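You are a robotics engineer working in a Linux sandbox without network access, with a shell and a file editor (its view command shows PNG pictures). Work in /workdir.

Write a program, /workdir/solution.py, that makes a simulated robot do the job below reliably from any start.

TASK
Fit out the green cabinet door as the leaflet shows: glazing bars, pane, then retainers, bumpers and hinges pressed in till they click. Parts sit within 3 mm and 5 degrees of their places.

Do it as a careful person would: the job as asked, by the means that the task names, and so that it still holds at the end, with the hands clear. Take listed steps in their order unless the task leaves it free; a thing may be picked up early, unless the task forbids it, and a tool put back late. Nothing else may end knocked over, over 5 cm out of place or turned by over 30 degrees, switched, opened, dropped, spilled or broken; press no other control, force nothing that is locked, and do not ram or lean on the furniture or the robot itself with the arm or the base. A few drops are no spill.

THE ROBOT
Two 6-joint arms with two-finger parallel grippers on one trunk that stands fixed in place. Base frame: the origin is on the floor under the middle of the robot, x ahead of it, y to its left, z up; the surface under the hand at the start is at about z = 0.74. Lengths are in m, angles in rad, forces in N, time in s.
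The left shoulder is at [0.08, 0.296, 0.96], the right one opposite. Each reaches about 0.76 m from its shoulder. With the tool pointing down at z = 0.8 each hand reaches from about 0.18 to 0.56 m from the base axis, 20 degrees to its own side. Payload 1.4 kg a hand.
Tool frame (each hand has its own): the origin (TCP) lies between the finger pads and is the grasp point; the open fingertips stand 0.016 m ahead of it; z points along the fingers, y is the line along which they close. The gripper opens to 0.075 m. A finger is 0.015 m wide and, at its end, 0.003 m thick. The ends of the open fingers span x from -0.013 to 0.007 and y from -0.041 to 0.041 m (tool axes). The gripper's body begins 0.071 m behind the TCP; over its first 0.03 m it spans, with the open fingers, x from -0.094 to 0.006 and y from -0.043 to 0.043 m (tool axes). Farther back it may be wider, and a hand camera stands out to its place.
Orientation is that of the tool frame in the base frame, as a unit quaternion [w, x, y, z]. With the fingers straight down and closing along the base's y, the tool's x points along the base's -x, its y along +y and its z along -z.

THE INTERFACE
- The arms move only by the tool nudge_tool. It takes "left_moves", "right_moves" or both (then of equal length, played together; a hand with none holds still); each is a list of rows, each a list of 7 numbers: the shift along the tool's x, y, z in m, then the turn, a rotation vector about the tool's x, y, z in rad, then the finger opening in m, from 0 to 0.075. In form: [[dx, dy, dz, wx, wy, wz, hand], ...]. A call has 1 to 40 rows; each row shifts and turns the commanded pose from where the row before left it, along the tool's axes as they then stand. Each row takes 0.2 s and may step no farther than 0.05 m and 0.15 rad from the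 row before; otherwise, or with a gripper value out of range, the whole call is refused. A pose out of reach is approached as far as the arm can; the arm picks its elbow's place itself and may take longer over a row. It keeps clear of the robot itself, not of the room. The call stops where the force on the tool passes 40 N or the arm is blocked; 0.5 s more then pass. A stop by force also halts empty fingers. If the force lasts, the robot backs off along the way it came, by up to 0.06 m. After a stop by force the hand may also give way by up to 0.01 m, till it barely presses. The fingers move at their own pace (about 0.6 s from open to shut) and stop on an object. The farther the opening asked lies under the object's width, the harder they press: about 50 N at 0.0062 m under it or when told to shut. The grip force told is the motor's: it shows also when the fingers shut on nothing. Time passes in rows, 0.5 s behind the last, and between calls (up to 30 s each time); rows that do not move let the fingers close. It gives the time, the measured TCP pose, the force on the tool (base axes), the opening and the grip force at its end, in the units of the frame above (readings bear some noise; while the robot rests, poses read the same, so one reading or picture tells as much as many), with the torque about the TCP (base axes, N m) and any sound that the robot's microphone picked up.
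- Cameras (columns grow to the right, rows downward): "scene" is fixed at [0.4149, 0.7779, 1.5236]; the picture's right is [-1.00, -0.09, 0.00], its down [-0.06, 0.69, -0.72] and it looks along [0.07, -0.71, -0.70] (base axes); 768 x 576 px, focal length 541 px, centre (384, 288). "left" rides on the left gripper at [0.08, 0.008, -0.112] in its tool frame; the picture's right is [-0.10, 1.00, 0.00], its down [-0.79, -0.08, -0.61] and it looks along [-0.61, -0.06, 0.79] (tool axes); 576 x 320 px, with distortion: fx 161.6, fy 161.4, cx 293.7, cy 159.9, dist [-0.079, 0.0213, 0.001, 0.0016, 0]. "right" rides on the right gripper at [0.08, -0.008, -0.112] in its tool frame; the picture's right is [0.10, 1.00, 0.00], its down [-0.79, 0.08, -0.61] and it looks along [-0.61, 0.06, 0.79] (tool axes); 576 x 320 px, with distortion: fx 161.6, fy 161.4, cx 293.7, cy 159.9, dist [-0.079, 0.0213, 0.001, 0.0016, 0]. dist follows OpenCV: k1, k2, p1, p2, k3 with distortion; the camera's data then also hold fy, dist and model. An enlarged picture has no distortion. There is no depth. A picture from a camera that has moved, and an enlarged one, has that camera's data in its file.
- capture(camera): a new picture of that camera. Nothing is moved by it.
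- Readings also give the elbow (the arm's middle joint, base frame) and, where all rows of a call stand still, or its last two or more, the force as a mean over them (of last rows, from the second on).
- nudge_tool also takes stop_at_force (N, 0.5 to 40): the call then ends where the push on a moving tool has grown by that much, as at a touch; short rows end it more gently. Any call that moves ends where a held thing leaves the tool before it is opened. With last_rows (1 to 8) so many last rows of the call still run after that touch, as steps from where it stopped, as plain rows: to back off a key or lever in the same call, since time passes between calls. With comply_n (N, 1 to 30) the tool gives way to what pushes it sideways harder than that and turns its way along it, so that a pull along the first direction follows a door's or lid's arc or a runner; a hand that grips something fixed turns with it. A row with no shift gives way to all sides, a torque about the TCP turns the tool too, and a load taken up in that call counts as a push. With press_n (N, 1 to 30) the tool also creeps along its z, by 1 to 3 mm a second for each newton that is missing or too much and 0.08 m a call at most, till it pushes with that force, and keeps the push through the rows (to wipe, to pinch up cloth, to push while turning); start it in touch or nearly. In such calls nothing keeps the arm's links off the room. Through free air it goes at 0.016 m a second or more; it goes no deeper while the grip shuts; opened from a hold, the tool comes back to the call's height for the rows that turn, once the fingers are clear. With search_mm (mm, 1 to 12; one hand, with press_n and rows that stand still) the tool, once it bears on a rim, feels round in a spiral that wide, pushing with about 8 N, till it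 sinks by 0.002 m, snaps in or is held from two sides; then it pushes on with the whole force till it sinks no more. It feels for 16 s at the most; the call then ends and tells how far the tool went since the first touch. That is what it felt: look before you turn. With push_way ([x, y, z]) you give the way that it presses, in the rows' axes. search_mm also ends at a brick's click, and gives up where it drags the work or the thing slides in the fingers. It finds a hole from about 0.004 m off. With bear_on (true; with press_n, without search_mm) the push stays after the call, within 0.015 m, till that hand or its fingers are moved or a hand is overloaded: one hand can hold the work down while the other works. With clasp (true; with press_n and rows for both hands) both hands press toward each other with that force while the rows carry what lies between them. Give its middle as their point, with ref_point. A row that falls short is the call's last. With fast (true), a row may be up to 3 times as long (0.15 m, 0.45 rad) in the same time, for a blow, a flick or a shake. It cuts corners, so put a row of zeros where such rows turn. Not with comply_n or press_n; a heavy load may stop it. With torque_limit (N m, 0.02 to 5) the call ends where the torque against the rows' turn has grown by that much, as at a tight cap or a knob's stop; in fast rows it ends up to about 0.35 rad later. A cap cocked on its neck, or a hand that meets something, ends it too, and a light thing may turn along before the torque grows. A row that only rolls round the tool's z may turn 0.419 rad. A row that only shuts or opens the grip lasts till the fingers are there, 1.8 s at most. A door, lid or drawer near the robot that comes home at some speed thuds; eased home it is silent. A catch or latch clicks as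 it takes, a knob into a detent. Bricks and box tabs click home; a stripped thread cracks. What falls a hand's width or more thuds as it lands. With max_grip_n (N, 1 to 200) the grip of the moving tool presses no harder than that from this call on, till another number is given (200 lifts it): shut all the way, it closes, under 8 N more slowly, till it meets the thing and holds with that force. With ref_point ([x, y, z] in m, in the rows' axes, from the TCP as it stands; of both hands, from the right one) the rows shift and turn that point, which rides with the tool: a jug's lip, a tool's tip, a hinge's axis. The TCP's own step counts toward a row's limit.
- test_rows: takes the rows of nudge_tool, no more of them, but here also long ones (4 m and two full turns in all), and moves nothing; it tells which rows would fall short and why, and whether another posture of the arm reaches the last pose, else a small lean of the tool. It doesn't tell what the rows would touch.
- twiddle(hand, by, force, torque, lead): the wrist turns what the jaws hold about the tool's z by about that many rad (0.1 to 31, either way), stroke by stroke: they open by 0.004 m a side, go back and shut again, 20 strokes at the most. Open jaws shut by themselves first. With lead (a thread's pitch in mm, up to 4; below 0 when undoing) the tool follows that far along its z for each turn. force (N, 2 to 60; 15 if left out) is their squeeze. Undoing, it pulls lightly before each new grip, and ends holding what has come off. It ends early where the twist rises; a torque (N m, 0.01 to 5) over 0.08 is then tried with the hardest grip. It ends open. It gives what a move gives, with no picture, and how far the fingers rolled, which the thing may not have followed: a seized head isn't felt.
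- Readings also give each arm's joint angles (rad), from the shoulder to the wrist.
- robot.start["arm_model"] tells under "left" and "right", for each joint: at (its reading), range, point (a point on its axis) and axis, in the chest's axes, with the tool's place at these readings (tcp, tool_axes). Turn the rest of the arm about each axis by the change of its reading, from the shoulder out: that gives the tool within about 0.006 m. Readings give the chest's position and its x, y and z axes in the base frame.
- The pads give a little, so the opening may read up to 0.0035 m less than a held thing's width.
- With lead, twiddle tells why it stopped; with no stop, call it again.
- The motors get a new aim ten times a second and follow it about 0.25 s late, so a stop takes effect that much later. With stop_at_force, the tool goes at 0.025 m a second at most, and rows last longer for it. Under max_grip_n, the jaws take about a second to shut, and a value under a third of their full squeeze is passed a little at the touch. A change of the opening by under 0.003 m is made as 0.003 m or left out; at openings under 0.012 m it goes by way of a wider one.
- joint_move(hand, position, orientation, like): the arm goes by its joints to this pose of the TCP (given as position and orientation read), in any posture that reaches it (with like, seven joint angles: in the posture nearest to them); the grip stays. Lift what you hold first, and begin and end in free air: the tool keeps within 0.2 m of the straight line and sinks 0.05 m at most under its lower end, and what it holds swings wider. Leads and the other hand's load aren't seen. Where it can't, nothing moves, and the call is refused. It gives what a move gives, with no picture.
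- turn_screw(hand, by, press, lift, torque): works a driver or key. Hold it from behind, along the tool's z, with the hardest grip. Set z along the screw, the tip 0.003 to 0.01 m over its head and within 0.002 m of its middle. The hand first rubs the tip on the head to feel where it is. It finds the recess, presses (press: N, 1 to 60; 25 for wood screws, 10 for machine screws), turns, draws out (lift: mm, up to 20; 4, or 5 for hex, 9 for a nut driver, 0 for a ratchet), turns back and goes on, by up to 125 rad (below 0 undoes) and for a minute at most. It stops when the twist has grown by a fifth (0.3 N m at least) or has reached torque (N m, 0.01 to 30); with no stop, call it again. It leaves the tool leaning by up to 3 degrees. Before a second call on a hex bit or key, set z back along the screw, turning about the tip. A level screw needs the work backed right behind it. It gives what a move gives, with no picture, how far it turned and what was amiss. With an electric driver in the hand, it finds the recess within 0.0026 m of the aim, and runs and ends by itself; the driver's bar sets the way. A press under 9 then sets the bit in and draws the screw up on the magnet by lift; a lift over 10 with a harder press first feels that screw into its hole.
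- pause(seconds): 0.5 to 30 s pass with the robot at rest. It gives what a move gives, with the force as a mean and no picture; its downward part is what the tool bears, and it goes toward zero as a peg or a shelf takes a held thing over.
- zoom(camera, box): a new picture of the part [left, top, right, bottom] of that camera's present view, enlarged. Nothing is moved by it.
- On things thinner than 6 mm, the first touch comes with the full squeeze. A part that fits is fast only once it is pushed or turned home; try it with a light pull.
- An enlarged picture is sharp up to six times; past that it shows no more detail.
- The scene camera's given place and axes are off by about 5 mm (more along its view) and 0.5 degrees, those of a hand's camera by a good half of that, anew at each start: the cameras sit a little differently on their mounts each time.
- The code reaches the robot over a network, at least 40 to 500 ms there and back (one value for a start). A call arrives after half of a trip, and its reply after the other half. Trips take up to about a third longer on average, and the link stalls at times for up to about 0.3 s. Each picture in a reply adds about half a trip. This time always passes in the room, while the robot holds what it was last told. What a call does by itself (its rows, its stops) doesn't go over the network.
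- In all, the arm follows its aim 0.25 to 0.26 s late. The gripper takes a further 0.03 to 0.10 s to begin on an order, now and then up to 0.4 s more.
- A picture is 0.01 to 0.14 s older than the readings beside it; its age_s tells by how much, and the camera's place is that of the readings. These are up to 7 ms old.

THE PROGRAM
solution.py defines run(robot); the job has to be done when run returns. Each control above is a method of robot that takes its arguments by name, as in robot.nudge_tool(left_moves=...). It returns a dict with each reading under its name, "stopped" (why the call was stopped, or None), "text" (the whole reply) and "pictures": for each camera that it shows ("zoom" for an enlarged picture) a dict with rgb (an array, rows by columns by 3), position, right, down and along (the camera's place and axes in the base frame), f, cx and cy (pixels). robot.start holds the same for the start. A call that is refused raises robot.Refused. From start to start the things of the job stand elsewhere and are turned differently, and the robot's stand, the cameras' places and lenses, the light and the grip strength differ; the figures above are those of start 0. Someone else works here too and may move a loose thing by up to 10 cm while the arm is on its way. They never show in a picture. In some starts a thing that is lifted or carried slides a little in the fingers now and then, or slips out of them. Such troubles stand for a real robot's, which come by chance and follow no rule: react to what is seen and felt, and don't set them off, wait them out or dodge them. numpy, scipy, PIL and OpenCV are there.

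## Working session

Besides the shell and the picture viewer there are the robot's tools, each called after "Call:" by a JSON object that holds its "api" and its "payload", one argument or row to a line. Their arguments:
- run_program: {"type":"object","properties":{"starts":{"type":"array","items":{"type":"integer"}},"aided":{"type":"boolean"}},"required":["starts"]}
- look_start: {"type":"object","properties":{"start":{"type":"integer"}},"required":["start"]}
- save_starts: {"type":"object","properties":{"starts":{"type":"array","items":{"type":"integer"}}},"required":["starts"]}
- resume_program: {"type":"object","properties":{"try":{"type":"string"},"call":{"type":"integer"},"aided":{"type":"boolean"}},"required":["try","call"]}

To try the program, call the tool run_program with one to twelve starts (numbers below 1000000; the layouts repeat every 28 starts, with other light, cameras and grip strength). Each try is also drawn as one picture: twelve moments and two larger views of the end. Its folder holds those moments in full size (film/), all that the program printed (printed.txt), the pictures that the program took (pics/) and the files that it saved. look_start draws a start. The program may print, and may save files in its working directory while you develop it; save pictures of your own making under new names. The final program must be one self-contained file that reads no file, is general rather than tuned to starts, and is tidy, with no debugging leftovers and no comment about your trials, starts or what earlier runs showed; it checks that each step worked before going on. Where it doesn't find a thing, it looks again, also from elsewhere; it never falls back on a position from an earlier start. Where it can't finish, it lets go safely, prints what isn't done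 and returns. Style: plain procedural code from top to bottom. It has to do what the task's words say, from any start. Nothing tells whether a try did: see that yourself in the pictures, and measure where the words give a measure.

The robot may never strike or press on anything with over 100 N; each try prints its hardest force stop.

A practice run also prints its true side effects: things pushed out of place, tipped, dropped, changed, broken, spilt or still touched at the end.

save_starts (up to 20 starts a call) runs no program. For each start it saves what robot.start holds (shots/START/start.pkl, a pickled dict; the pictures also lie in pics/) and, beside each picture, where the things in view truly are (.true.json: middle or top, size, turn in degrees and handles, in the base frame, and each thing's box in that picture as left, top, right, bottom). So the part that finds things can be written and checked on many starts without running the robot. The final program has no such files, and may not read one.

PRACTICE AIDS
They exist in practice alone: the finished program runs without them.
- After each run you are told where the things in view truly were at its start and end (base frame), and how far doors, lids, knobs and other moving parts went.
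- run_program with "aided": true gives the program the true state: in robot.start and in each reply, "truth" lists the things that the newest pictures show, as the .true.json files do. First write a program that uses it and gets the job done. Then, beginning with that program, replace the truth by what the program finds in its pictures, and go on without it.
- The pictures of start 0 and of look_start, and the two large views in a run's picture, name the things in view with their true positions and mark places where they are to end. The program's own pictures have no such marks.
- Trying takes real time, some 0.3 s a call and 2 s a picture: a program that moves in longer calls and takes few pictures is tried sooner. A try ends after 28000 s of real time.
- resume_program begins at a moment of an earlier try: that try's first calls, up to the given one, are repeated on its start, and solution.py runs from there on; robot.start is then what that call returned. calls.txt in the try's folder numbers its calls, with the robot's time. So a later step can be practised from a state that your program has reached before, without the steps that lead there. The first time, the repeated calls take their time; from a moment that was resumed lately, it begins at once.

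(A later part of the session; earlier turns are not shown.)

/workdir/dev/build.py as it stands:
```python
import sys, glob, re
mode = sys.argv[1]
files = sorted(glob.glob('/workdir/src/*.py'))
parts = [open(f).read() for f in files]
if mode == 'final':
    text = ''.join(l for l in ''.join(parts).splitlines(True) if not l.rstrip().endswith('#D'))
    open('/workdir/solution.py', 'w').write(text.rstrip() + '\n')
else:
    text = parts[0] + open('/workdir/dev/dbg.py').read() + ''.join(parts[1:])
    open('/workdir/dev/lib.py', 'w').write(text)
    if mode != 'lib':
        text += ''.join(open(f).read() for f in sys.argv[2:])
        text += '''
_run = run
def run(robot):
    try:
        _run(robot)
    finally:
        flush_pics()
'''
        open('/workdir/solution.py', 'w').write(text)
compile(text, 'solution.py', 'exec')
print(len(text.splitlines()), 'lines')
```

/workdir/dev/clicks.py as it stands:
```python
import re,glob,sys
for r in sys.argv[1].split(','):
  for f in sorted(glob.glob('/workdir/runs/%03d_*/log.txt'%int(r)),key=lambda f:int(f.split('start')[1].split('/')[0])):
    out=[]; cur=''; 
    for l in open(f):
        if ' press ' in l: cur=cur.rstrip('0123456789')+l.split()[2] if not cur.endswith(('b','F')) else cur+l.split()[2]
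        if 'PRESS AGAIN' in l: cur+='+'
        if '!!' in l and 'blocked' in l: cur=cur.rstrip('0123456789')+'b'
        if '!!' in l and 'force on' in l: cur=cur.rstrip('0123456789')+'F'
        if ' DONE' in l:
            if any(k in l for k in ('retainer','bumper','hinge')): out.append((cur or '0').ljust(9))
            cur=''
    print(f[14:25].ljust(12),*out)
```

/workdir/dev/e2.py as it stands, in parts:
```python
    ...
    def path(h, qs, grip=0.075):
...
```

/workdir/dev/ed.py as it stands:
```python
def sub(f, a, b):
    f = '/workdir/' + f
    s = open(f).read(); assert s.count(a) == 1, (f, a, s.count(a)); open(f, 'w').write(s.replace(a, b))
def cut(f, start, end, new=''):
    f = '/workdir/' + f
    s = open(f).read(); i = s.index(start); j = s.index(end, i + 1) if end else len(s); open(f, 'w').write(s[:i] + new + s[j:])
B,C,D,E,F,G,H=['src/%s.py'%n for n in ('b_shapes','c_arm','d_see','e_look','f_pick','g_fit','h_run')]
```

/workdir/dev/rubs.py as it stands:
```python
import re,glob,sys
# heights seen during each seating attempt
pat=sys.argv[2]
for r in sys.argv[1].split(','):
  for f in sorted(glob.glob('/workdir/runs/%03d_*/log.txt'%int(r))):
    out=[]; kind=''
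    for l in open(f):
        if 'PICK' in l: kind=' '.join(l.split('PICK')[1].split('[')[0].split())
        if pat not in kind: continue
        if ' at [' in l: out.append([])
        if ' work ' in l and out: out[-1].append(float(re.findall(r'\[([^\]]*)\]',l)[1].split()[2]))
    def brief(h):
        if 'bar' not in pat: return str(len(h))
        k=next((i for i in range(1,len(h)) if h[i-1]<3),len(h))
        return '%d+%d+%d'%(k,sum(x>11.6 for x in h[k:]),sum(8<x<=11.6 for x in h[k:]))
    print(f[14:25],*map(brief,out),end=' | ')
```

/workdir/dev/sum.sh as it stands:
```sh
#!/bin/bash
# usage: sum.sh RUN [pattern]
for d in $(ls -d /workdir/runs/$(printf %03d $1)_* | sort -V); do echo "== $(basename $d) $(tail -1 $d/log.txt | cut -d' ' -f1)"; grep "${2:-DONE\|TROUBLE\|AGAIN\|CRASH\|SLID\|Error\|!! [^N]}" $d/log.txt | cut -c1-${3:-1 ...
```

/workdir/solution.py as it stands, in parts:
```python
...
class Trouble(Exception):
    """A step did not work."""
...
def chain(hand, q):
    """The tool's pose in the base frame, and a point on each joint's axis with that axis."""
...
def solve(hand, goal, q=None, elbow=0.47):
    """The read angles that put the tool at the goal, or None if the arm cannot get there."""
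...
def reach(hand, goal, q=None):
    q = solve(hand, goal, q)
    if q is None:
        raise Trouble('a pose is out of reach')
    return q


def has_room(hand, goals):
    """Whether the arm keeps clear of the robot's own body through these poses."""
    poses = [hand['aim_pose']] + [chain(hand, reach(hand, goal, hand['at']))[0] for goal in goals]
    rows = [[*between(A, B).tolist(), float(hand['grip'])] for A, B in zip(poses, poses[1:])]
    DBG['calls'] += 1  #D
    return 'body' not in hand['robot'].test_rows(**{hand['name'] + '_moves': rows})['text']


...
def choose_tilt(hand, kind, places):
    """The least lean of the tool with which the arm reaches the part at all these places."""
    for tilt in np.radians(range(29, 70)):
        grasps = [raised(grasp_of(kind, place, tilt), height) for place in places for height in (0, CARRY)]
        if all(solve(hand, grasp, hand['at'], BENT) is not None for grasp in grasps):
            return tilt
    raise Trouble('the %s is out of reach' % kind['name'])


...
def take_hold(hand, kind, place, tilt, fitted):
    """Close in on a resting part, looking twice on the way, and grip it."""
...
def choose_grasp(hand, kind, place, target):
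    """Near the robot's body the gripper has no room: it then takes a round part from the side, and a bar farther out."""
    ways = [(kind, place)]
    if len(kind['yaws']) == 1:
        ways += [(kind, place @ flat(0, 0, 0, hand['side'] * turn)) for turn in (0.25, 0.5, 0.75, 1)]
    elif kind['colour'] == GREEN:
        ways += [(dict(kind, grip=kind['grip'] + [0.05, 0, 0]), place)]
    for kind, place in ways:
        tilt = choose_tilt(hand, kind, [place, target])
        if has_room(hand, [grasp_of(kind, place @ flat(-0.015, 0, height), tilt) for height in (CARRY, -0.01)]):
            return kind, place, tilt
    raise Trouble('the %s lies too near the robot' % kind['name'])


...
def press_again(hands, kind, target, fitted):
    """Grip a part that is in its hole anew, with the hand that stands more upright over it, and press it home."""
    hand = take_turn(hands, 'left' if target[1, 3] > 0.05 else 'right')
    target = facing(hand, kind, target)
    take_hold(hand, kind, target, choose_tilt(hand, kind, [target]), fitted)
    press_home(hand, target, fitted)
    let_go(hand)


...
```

Call:
{"api": "run_program", "payload": {
  "starts": [16,17,14,12,19,1,2,4],
  "aided": true
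}}

```text
start 16: the program ran to its end; ended at 1016 s after 768 calls; force stops 0; side effects: none; picture: runs/030_start16/film.png
truly, at the start (base frame, m): long glazing bar middle [0.534, 0.185, 0.746], turned -6.0 degrees; short glazing bar middle [0.496, 0.246, 0.746], turned -81.0 degrees; short glazing bar middle [0.478, 0.299, 0.746], turned -93.0 degrees; clear pane middle [0.588, -0.392, 0.757], turned -17.0 degrees; glass retainer middle [0.371, 0.402, 0.758], turned -63.0 degrees; glass retainer middle [0.417, 0.425, 0.758], turned -63.0 degrees; glass retainer middle [0.464, 0.448, 0.758], turned -63.0 degrees; glass retainer middle [0.392, 0.359, 0.758], turned -63.0 degrees; stem bumper middle [0.439, 0.382, 0.757], turned -63.0 degrees; stem bumper middle [0.485, 0.405, 0.757], turned -63.0 degrees; cup hinge middle [0.641, 0.257, 0.78], turned -101.0 degrees; cup hinge middle [0.732, 0.331, 0.78], turned -96.0 degrees; fittings block middle [0.428, 0.403, 0.748], turned -63.0 degrees; green door frame middle [0.535, -0.05, 0.751], turned -90.0 degrees
truly, at the end (base frame, m): long glazing bar middle [0.534, -0.05, 0.751], turned -90.0 degrees; short glazing bar middle [0.534, -0.009, 0.751], turned -90.0 degrees; short glazing bar middle [0.534, -0.091, 0.751], turned -90.0 degrees; clear pane middle [0.534, -0.05, 0.774], turned 90.0 degrees; glass retainer middle [0.534, -0.187, 0.765], turned -127.0 degrees; glass retainer middle [0.534, 0.087, 0.765], turned -105.0 degrees; glass retainer middle [0.447, -0.05, 0.765], turned -123.0 degrees; glass retainer middle [0.621, -0.05, 0.765], turned -106.0 degrees; stem bumper middle [0.429, -0.205, 0.763], turned -129.0 degrees; stem bumper middle [0.429, 0.105, 0.763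], turned -104.0 degrees; cup hinge middle [0.642, -0.16, 0.79], turned -90.0 degrees; cup hinge middle [0.642, 0.06, 0.79], turned -90.0 degrees; fittings block middle [0.425, 0.403, 0.748], turned -63.0 degrees

start 17: the program ran to its end; ended at 966 s after 685 calls; force stops 0; side effects: none; picture: runs/030_start17/film.png
truly, at the start (base frame, m): long glazing bar middle [0.545, 0.184, 0.746], turned 5.0 degrees; short glazing bar middle [0.502, 0.25, 0.746], turned -88.0 degrees; short glazing bar middle [0.478, 0.302, 0.746], turned -104.0 degrees; clear pane middle [0.609, -0.37, 0.757], turned -14.0 degrees; glass retainer middle [0.321, 0.417, 0.758], turned -90.0 degrees; glass retainer middle [0.373, 0.417, 0.758], turned -90.0 degrees; glass retainer middle [0.425, 0.418, 0.758], turned -90.0 degrees; glass retainer middle [0.321, 0.369, 0.758], turned -90.0 degrees; stem bumper middle [0.373, 0.369, 0.757], turned -90.0 degrees; stem bumper middle [0.425, 0.37, 0.757], turned -90.0 degrees; cup hinge middle [0.658, 0.267, 0.78], turned -81.0 degrees; cup hinge middle [0.499, 0.416, 0.78], turned -104.0 degrees; fittings block middle [0.373, 0.393, 0.748], turned -90.0 degrees; green door frame middle [0.535, -0.05, 0.751], turned -90.0 degrees
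truly, at the end (base frame, m): long glazing bar middle [0.535, -0.05, 0.751], turned -90.0 degrees; short glazing bar middle [0.535, -0.009, 0.751], turned -90.0 degrees; short glazing bar middle [0.534, -0.091, 0.751], turned -90.0 degrees; clear pane middle [0.534, -0.049, 0.774], turned 90.0 degrees; glass retainer middle [0.534, -0.187, 0.765], turned -172.0 degrees; glass retainer middle [0.534, 0.087, 0.765], turned -133.0 degrees; glass retainer middle [0.447, -0.05, 0.765], turned -150.0 degrees; glass retainer middle [0.621, -0.05, 0.765], turned -166.0 degrees; stem bumper middle [0.429, -0.205, 0.763], turned -154.0 degrees; stem bumper middle [0.429, 0.105, 0.763], turned -129.0 degrees; cup hinge middle [0.641, 0.06, 0.79], turned -90.0 degrees; cup hinge middle [0.641, -0.16, 0.79], turned -90.0 degrees; fittings block middle [0.372, 0.392, 0.748], turned -90.0 degrees
Trying again: the short bar is no longer where it was.
Trying again: a pose is out of reach.
Trying again: a pose is out of reach.

start 14: the program ran to its end; ended at 1060 s after 647 calls; force stops 0; side effects: none; picture: runs/030_start14/film.png
truly, at the start (base frame, m): long glazing bar middle [0.471, 0.196, 0.746], turned 2.0 degrees; short glazing bar middle [0.554, 0.238, 0.746], turned -93.0 degrees; short glazing bar middle [0.476, 0.288, 0.746], turned -96.0 degrees; clear pane middle [0.645, -0.394, 0.757], turned -29.0 degrees; glass retainer middle [0.458, 0.429, 0.758], turned -106.0 degrees; glass retainer middle [0.508, 0.415, 0.758], turned -106.0 degrees; glass retainer middle [0.558, 0.401, 0.758], turned -106.0 degrees; glass retainer middle [0.445, 0.383, 0.758], turned -106.0 degrees; stem bumper middle [0.495, 0.369, 0.757], turned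 -106.0 degrees; stem bumper middle [0.545, 0.355, 0.757], turned -106.0 degrees; cup hinge middle [0.691, 0.283, 0.78], turned -93.0 degrees; cup hinge middle [0.647, 0.398, 0.78], turned -71.0 degrees; fittings block middle [0.501, 0.392, 0.748], turned -106.0 degrees; green door frame middle [0.535, -0.05, 0.751], turned -90.0 degrees
truly, at the end (base frame, m): long glazing bar middle [0.536, -0.051, 0.751], turned -90.0 degrees; short glazing bar middle [0.535, -0.009, 0.751], turned -90.0 degrees; short glazing bar middle [0.535, -0.092, 0.751], turned -90.0 degrees; clear pane middle [0.536, -0.051, 0.774], turned 90.0 degrees; glass retainer middle [0.622, -0.05, 0.765], turned -156.0 degrees; glass retainer middle [0.535, 0.087, 0.765], turned -145.0 degrees; glass retainer middle [0.448, -0.051, 0.765], turned -159.0 degrees; glass retainer middle [0.536, -0.187, 0.765], turned -165.0 degrees; stem bumper middle [0.431, -0.206, 0.763], turned -169.0 degrees; stem bumper middle [0.43, 0.104, 0.763], turned -141.0 degrees; cup hinge middle [0.642, 0.06, 0.79], turned -90.0 degrees; cup hinge middle [0.643, -0.16, 0.79], turned -90.0 degrees; fittings block middle [0.494, 0.391, 0.748], turned -106.0 degrees

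start 12: the program ran to its end; ended at 981 s after 669 calls; force stops 0; side effects: none; picture: runs/030_start12/film.png
truly, at the start (base frame, m): long glazing bar middle [0.52, 0.194, 0.746], turned 4.0 degrees; short glazing bar middle [0.51, 0.247, 0.746], turned -82.0 degrees; short glazing bar middle [0.497, 0.317, 0.746], turned -107.0 degrees; clear pane middle [0.43, -0.381, 0.757], turned 22.0 degrees; glass retainer middle [0.451, 0.433, 0.758], turned -90.0 degrees; glass retainer middle [0.503, 0.433, 0.758], turned -90.0 degrees; glass retainer middle [0.555, 0.433, 0.758], turned -90.0 degrees; glass retainer middle [0.451, 0.385, 0.758], turned -90.0 degrees; stem bumper middle [0.503, 0.385, 0.757], turned -90.0 degrees; stem bumper middle [0.555, 0.385, 0.757], turned -90.0 degrees; cup hinge middle [0.702, 0.256, 0.78], turned -106.0 degrees; cup hinge middle [0.674, 0.364, 0.78], turned -85.0 degrees; green door frame middle [0.535, -0.05, 0.751], turned -90.0 degrees; fittings block middle [0.503, 0.409, 0.748], turned -90.0 degrees
truly, at the end (base frame, m): long glazing bar middle [0.534, -0.049, 0.751], turned -90.0 degrees; short glazing bar middle [0.535, -0.009, 0.751], turned -90.0 degrees; short glazing bar middle [0.534, -0.09, 0.751], turned -90.0 degrees; clear pane middle [0.535, -0.049, 0.774], turned 90.0 degrees; glass retainer middle [0.621, -0.049, 0.765], turned -139.0 degrees; glass retainer middle [0.534, 0.088, 0.765], turned -130.0 degrees; glass retainer middle [0.447, -0.049, 0.765], turned -144.0 degrees; glass retainer middle [0.534, -0.186, 0.765], turned -144.0 degrees; stem bumper middle [0.429, -0.204, 0.763], turned -153.0 degrees; stem bumper middle [0.429, 0.106, 0.763], turned -126.0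 degrees; cup hinge middle [0.642, 0.061, 0.79], turned -90.0 degrees; cup hinge middle [0.641, -0.159, 0.79], turned -90.0 degrees; fittings block middle [0.499, 0.407, 0.748], turned -90.0 degrees
Trying again: the short bar has slid too far in the fingers.

start 19: the program ran to its end; ended at 842 s after 613 calls; force stops 0; side effects: none; picture: runs/030_start19/film.png
truly, at the start (base frame, m): long glazing bar middle [0.455, 0.178, 0.746], turned 5.0 degrees; short glazing bar middle [0.424, 0.249, 0.746], turned -82.0 degrees; short glazing bar middle [0.495, 0.289, 0.746], turned -90.0 degrees; clear pane middle [0.452, -0.371, 0.757], turned -23.0 degrees; glass retainer middle [0.351, 0.432, 0.758], turned -106.0 degrees; glass retainer middle [0.401, 0.418, 0.758], turned -106.0 degrees; glass retainer middle [0.452, 0.404, 0.758], turned -106.0 degrees; glass retainer middle [0.338, 0.386, 0.758], turned -106.0 degrees; stem bumper middle [0.389, 0.372, 0.757], turned -106.0 degrees; stem bumper middle [0.439, 0.358, 0.757], turned -106.0 degrees; cup hinge middle [0.695, 0.285, 0.78], turned -120.0 degrees; cup hinge middle [0.601, 0.349, 0.78], turned -66.0 degrees; fittings block middle [0.395, 0.395, 0.748], turned -106.0 degrees; green door frame middle [0.535, -0.05, 0.751], turned -90.0 degrees
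truly, at the end (base frame, m): long glazing bar middle [0.535, -0.051, 0.751], turned -90.0 degrees; short glazing bar middle [0.536, -0.092, 0.751], turned -90.0 degrees; short glazing bar middle [0.535, -0.01, 0.751], turned -90.0 degrees; clear pane middle [0.535, -0.051, 0.774], turned 90.0 degrees; glass retainer middle [0.622, -0.05, 0.765], turned -167.0 degrees; glass retainer middle [0.535, 0.086, 0.765], turned -146.0 degrees; glass retainer middle [0.448, -0.051, 0.765], turned -164.0 degrees; glass retainer middle [0.536, -0.188, 0.765], turned 178.0 degrees; stem bumper middle [0.431, -0.206, 0.763], turned -174.0 degrees; stem bumper middle [0.43, 0.104, 0.763], turned -144.0 degrees; cup hinge middle [0.642, 0.06, 0.79], turned -90.0 degrees; cup hinge middle [0.643, -0.16, 0.79], turned -90.0 degrees; fittings block middle [0.392, 0.395, 0.748], turned -107.0 degrees

start 1: the program ran to its end; ended at 1043 s after 648 calls; force stops 0; side effects: none; picture: runs/030_start1/film.png
truly, at the start (base frame, m): long glazing bar middle [0.5, 0.211, 0.746], turned 0.0 degrees; short glazing bar middle [0.496, 0.253, 0.746], turned -88.0 degrees; short glazing bar middle [0.49, 0.169, 0.746], turned -93.0 degrees; clear pane middle [0.656, -0.392, 0.757], turned -19.0 degrees; glass retainer middle [0.373, 0.402, 0.758], turned -86.0 degrees; glass retainer middle [0.425, 0.406, 0.758], turned -86.0 degrees; glass retainer middle [0.477, 0.41, 0.758], turned -86.0 degrees; glass retainer middle [0.376, 0.354, 0.758], turned -86.0 degrees; stem bumper middle [0.428, 0.358, 0.757], turned -86.0 degrees; stem bumper middle [0.48, 0.362, 0.757], turned -86.0 degrees; cup hinge middle [0.713, 0.276, 0.78], turned -88.0 degrees; cup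 hinge middle [0.638, 0.318, 0.78], turned -63.0 degrees; green door frame middle [0.535, -0.05, 0.751], turned -90.0 degrees; fittings block middle [0.426, 0.382, 0.748], turned -86.0 degrees
truly, at the end (base frame, m): long glazing bar middle [0.534, -0.049, 0.751], turned -90.0 degrees; short glazing bar middle [0.534, -0.008, 0.751], turned -90.0 degrees; short glazing bar middle [0.535, -0.091, 0.751], turned -90.0 degrees; clear pane middle [0.533, -0.05, 0.774], turned 90.0 degrees; glass retainer middle [0.621, -0.049, 0.765], turned -137.0 degrees; glass retainer middle [0.534, 0.088, 0.765], turned -128.0 degrees; glass retainer middle [0.447, -0.049, 0.765], turned -145.0 degrees; glass retainer middle [0.534, -0.186, 0.765], turned -143.0 degrees; stem bumper middle [0.429, -0.204, 0.763], turned -153.0 degrees; stem bumper middle [0.429, 0.106, 0.763], turned -125.0 degrees; cup hinge middle [0.641, 0.061, 0.79], turned -90.0 degrees; cup hinge middle [0.642, -0.159, 0.79], turned -89.0 degrees; fittings block middle [0.426, 0.383, 0.748], turned -86.0 degrees

start 2: the program ran to its end; ended at 978 s after 611 calls; force stops 0; side effects: none; picture: runs/030_start2/film.png
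truly, at the start (base frame, m): long glazing bar middle [0.406, 0.196, 0.746], turned -6.0 degrees; short glazing bar middle [0.445, 0.242, 0.746], turned -88.0 degrees; short glazing bar middle [0.538, 0.295, 0.746], turned -87.0 degrees; clear pane middle [0.503, -0.374, 0.757], turned 19.0 degrees; glass retainer middle [0.393, 0.441, 0.758], turned -103.0 degrees; glass retainer middle [0.444, 0.429, 0.758], turned -103.0 degrees; glass retainer middle [0.494, 0.417, 0.758], turned -103.0 degrees; glass retainer middle [0.382, 0.394, 0.758], turned -103.0 degrees; stem bumper middle [0.433, 0.383, 0.757], turned -103.0 degrees; stem bumper middle [0.483, 0.371, 0.757], turned -103.0 degrees; cup hinge middle [0.685, 0.274, 0.78], turned -95.0 degrees; cup hinge middle [0.624, 0.384, 0.78], turned -122.0 degrees; fittings block middle [0.438, 0.406, 0.748], turned -103.0 degrees; green door frame middle [0.535, -0.05, 0.751], turned -90.0 degrees
truly, at the end (base frame, m): long glazing bar middle [0.534, -0.049, 0.751], turned -90.0 degrees; short glazing bar middle [0.534, -0.09, 0.751], turned -90.0 degrees; short glazing bar middle [0.535, -0.009, 0.751], turned -90.0 degrees; clear pane middle [0.535, -0.049, 0.774], turned 90.0 degrees; glass retainer middle [0.621, -0.049, 0.765], turned -159.0 degrees; glass retainer middle [0.535, 0.088, 0.765], turned -145.0 degrees; glass retainer middle [0.447, -0.049, 0.765], turned -161.0 degrees; glass retainer middle [0.534, -0.186, 0.765], turned -160.0 degrees; stem bumper middle [0.429, -0.204, 0.763], turned -169.0 degrees; stem bumper middle [0.43, 0.106, 0.763], turned -142.0 degrees; cup hinge middle [0.642, 0.06, 0.79], turned -90.0 degrees; cup hinge middle [0.642, -0.16, 0.79], turned -90.0 degrees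; fittings block middle [0.434, 0.407, 0.748], turned -104.0 degrees

start 4: the program ran to its end; ended at 917 s after 694 calls; force stops 0; side effects: none; picture: runs/030_start4/film.png
truly, at the start (base frame, m): long glazing bar middle [0.538, 0.189, 0.746], turned 1.0 degrees; short glazing bar middle [0.502, 0.253, 0.746], turned -86.0 degrees; short glazing bar middle [0.483, 0.318, 0.746], turned -92.0 degrees; clear pane middle [0.459, -0.384, 0.757], turned 7.0 degrees; glass retainer middle [0.38, 0.436, 0.758], turned -99.0 degrees; glass retainer middle [0.432, 0.427, 0.758], turned -99.0 degrees; glass retainer middle [0.483, 0.419, 0.758], turned -99.0 degrees; glass retainer middle [0.373, 0.388, 0.758], turned -99.0 degrees; stem bumper middle [0.424, 0.38, 0.757], turned -99.0 degrees; stem bumper middle [0.475, 0.371, 0.757], turned -99.0 degrees; cup hinge middle [0.626, 0.266, 0.78], turned -77.0 degrees; cup hinge middle [0.672, 0.382, 0.78], turned -102.0 degrees; fittings block middle [0.428, 0.403, 0.748], turned -99.0 degrees; green door frame middle [0.535, -0.05, 0.751], turned -90.0 degrees
truly, at the end (base frame, m): long glazing bar middle [0.534, -0.05, 0.751], turned -90.0 degrees; short glazing bar middle [0.534, -0.008, 0.751], turned -90.0 degrees; short glazing bar middle [0.534, -0.09, 0.751], turned -90.0 degrees; clear pane middle [0.535, -0.048, 0.774], turned 90.0 degrees; glass retainer middle [0.621, -0.049, 0.765], turned -152.0 degrees; glass retainer middle [0.534, 0.088, 0.765], turned -139.0 degrees; glass retainer middle [0.447, -0.049, 0.765], turned -158.0 degrees; glass retainer middle [0.534, -0.186, 0.765], turned -162.0 degrees; stem bumper middle [0.429, -0.204, 0.763], turned -165.0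 degrees; stem bumper middle [0.429, 0.106, 0.763], turned -137.0 degrees; cup hinge middle [0.641, -0.159, 0.79], turned -90.0 degrees; cup hinge middle [0.641, 0.061, 0.79], turned -90.0 degrees; fittings block middle [0.424, 0.402, 0.748], turned -100.0 degrees
```

```bash
cd /workdir; dev/sum.sh 30 "TROUBLE\|AGAIN\|SLID\|thud\|force on\|CRASH" 150; python3 dev/clicks.py 30; for k in "short bar" retainer bumper hinge; do python3 dev/rubs.py 30 "$k" | sed 's/0[0-9]*_start//g'; echo; done
```

```text
== 030_start1 646/1037s
== 030_start2 609/972s
== 030_start4 692/911s
257/325s AGAIN
476/623s SLID retainer [-0. 0.1 2.1 24. 15.5 0. ]
556/729s SLID bumper [2. -0.1 -0.7 19. -42.6 -0. ]
== 030_start12 667/976s
121/181s SLID short bar [-1.5 -0.4 -9.3 -3.2 136.8 -1.6]
121/181s TROUBLE the short bar has slid too far in the fingers ['0 0 11 y-90 t0', '-25 297 6 y-82 t0', '-43 367 94 y-106 t8']
== 030_start14 645/1054s
626/1022s SLID hinge [1.3 0.1 -4. 5.6 -29.4 -4.3]
== 030_start16 766/1010s
236/305s AGAIN
485/645s SLID retainer [-0.4 -0.2 2.4 -0.4 -9.7 -0. ]
611/808s AGAIN
== 030_start17 683/960s
192/264s TROUBLE the short bar is no longer where it was ['-1 0 11 y-90 t0', '-12 381 6 y-88 t0', '-1 -41 11 y-90 t0']
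313/434s TROUBLE a pose is out of reach ['-214 467 18 y-90 t0', '-162 467 18 y-90 t0', '-110 468 18 y-90 t0', '-214 419 18 y-90 t0']
315/436s TROUBLE a pose is out of reach ['-214 467 18 y-90 t0', '-162 467 18 y-90 t0', '-110 468 18 y-90 t0', '-214 419 18 y-90 t0']
== 030_start19 611/837s
408/560s SLID retainer [0.8 -0.3 1.9 -2.5 3.6 -0. ]
030_start1/  23        16        23        30        b30       30        16        b30      
030_start2/  23        23        30        30        23        23        30        b30      
030_start4/  b23       16        23        30        16        23        23        b30      
030_start12  16        23        30        b37       bb37      23        16        b30      
030_start14  16        bbb44     37        30        bb37      23        23        23       
030_start16  23        23        23        23        bb37      30        23        23       
030_start17  23        b30       23        b37       23        23        23        16       
030_start19  b30       16        23        23        b30       37        23        b30      
1/ 2+3+4 6+6+1 | 12 5+6+2 5+5+1 | 14 7+4+3 5+5+1 | 16 7+6+1 5+11+9 6+6+7 | 17 7+11+2 8+6+1 | 19 5+3+1 5+7+1 | 2/ 5+5+1 2+4+2 | 4/ 5+5+1 6+5+15 4+9+2 | 
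1/ 2 3 5 2 | 12 5 1 2 4 | 14 5 3 2 6 | 16 2 2 10 3 | 17 2 3 9 2 | 19 3 2 2 2 | 2/ 5 2 4 2 | 4/ 3 2 2 2 | 
1/ 2 5 | 12 2 2 | 14 2 2 | 16 2 20 2 | 17 3 2 | 19 2 2 | 2/ 3 2 | 4/ 5 2 | 
1/ 0 11 3 | 12 0 5 5 | 14 0 3 4 | 16 0 2 12 | 17 0 4 2 | 19 0 2 2 | 2/ 0 2 2 | 4/ 0 2 4 | 
```

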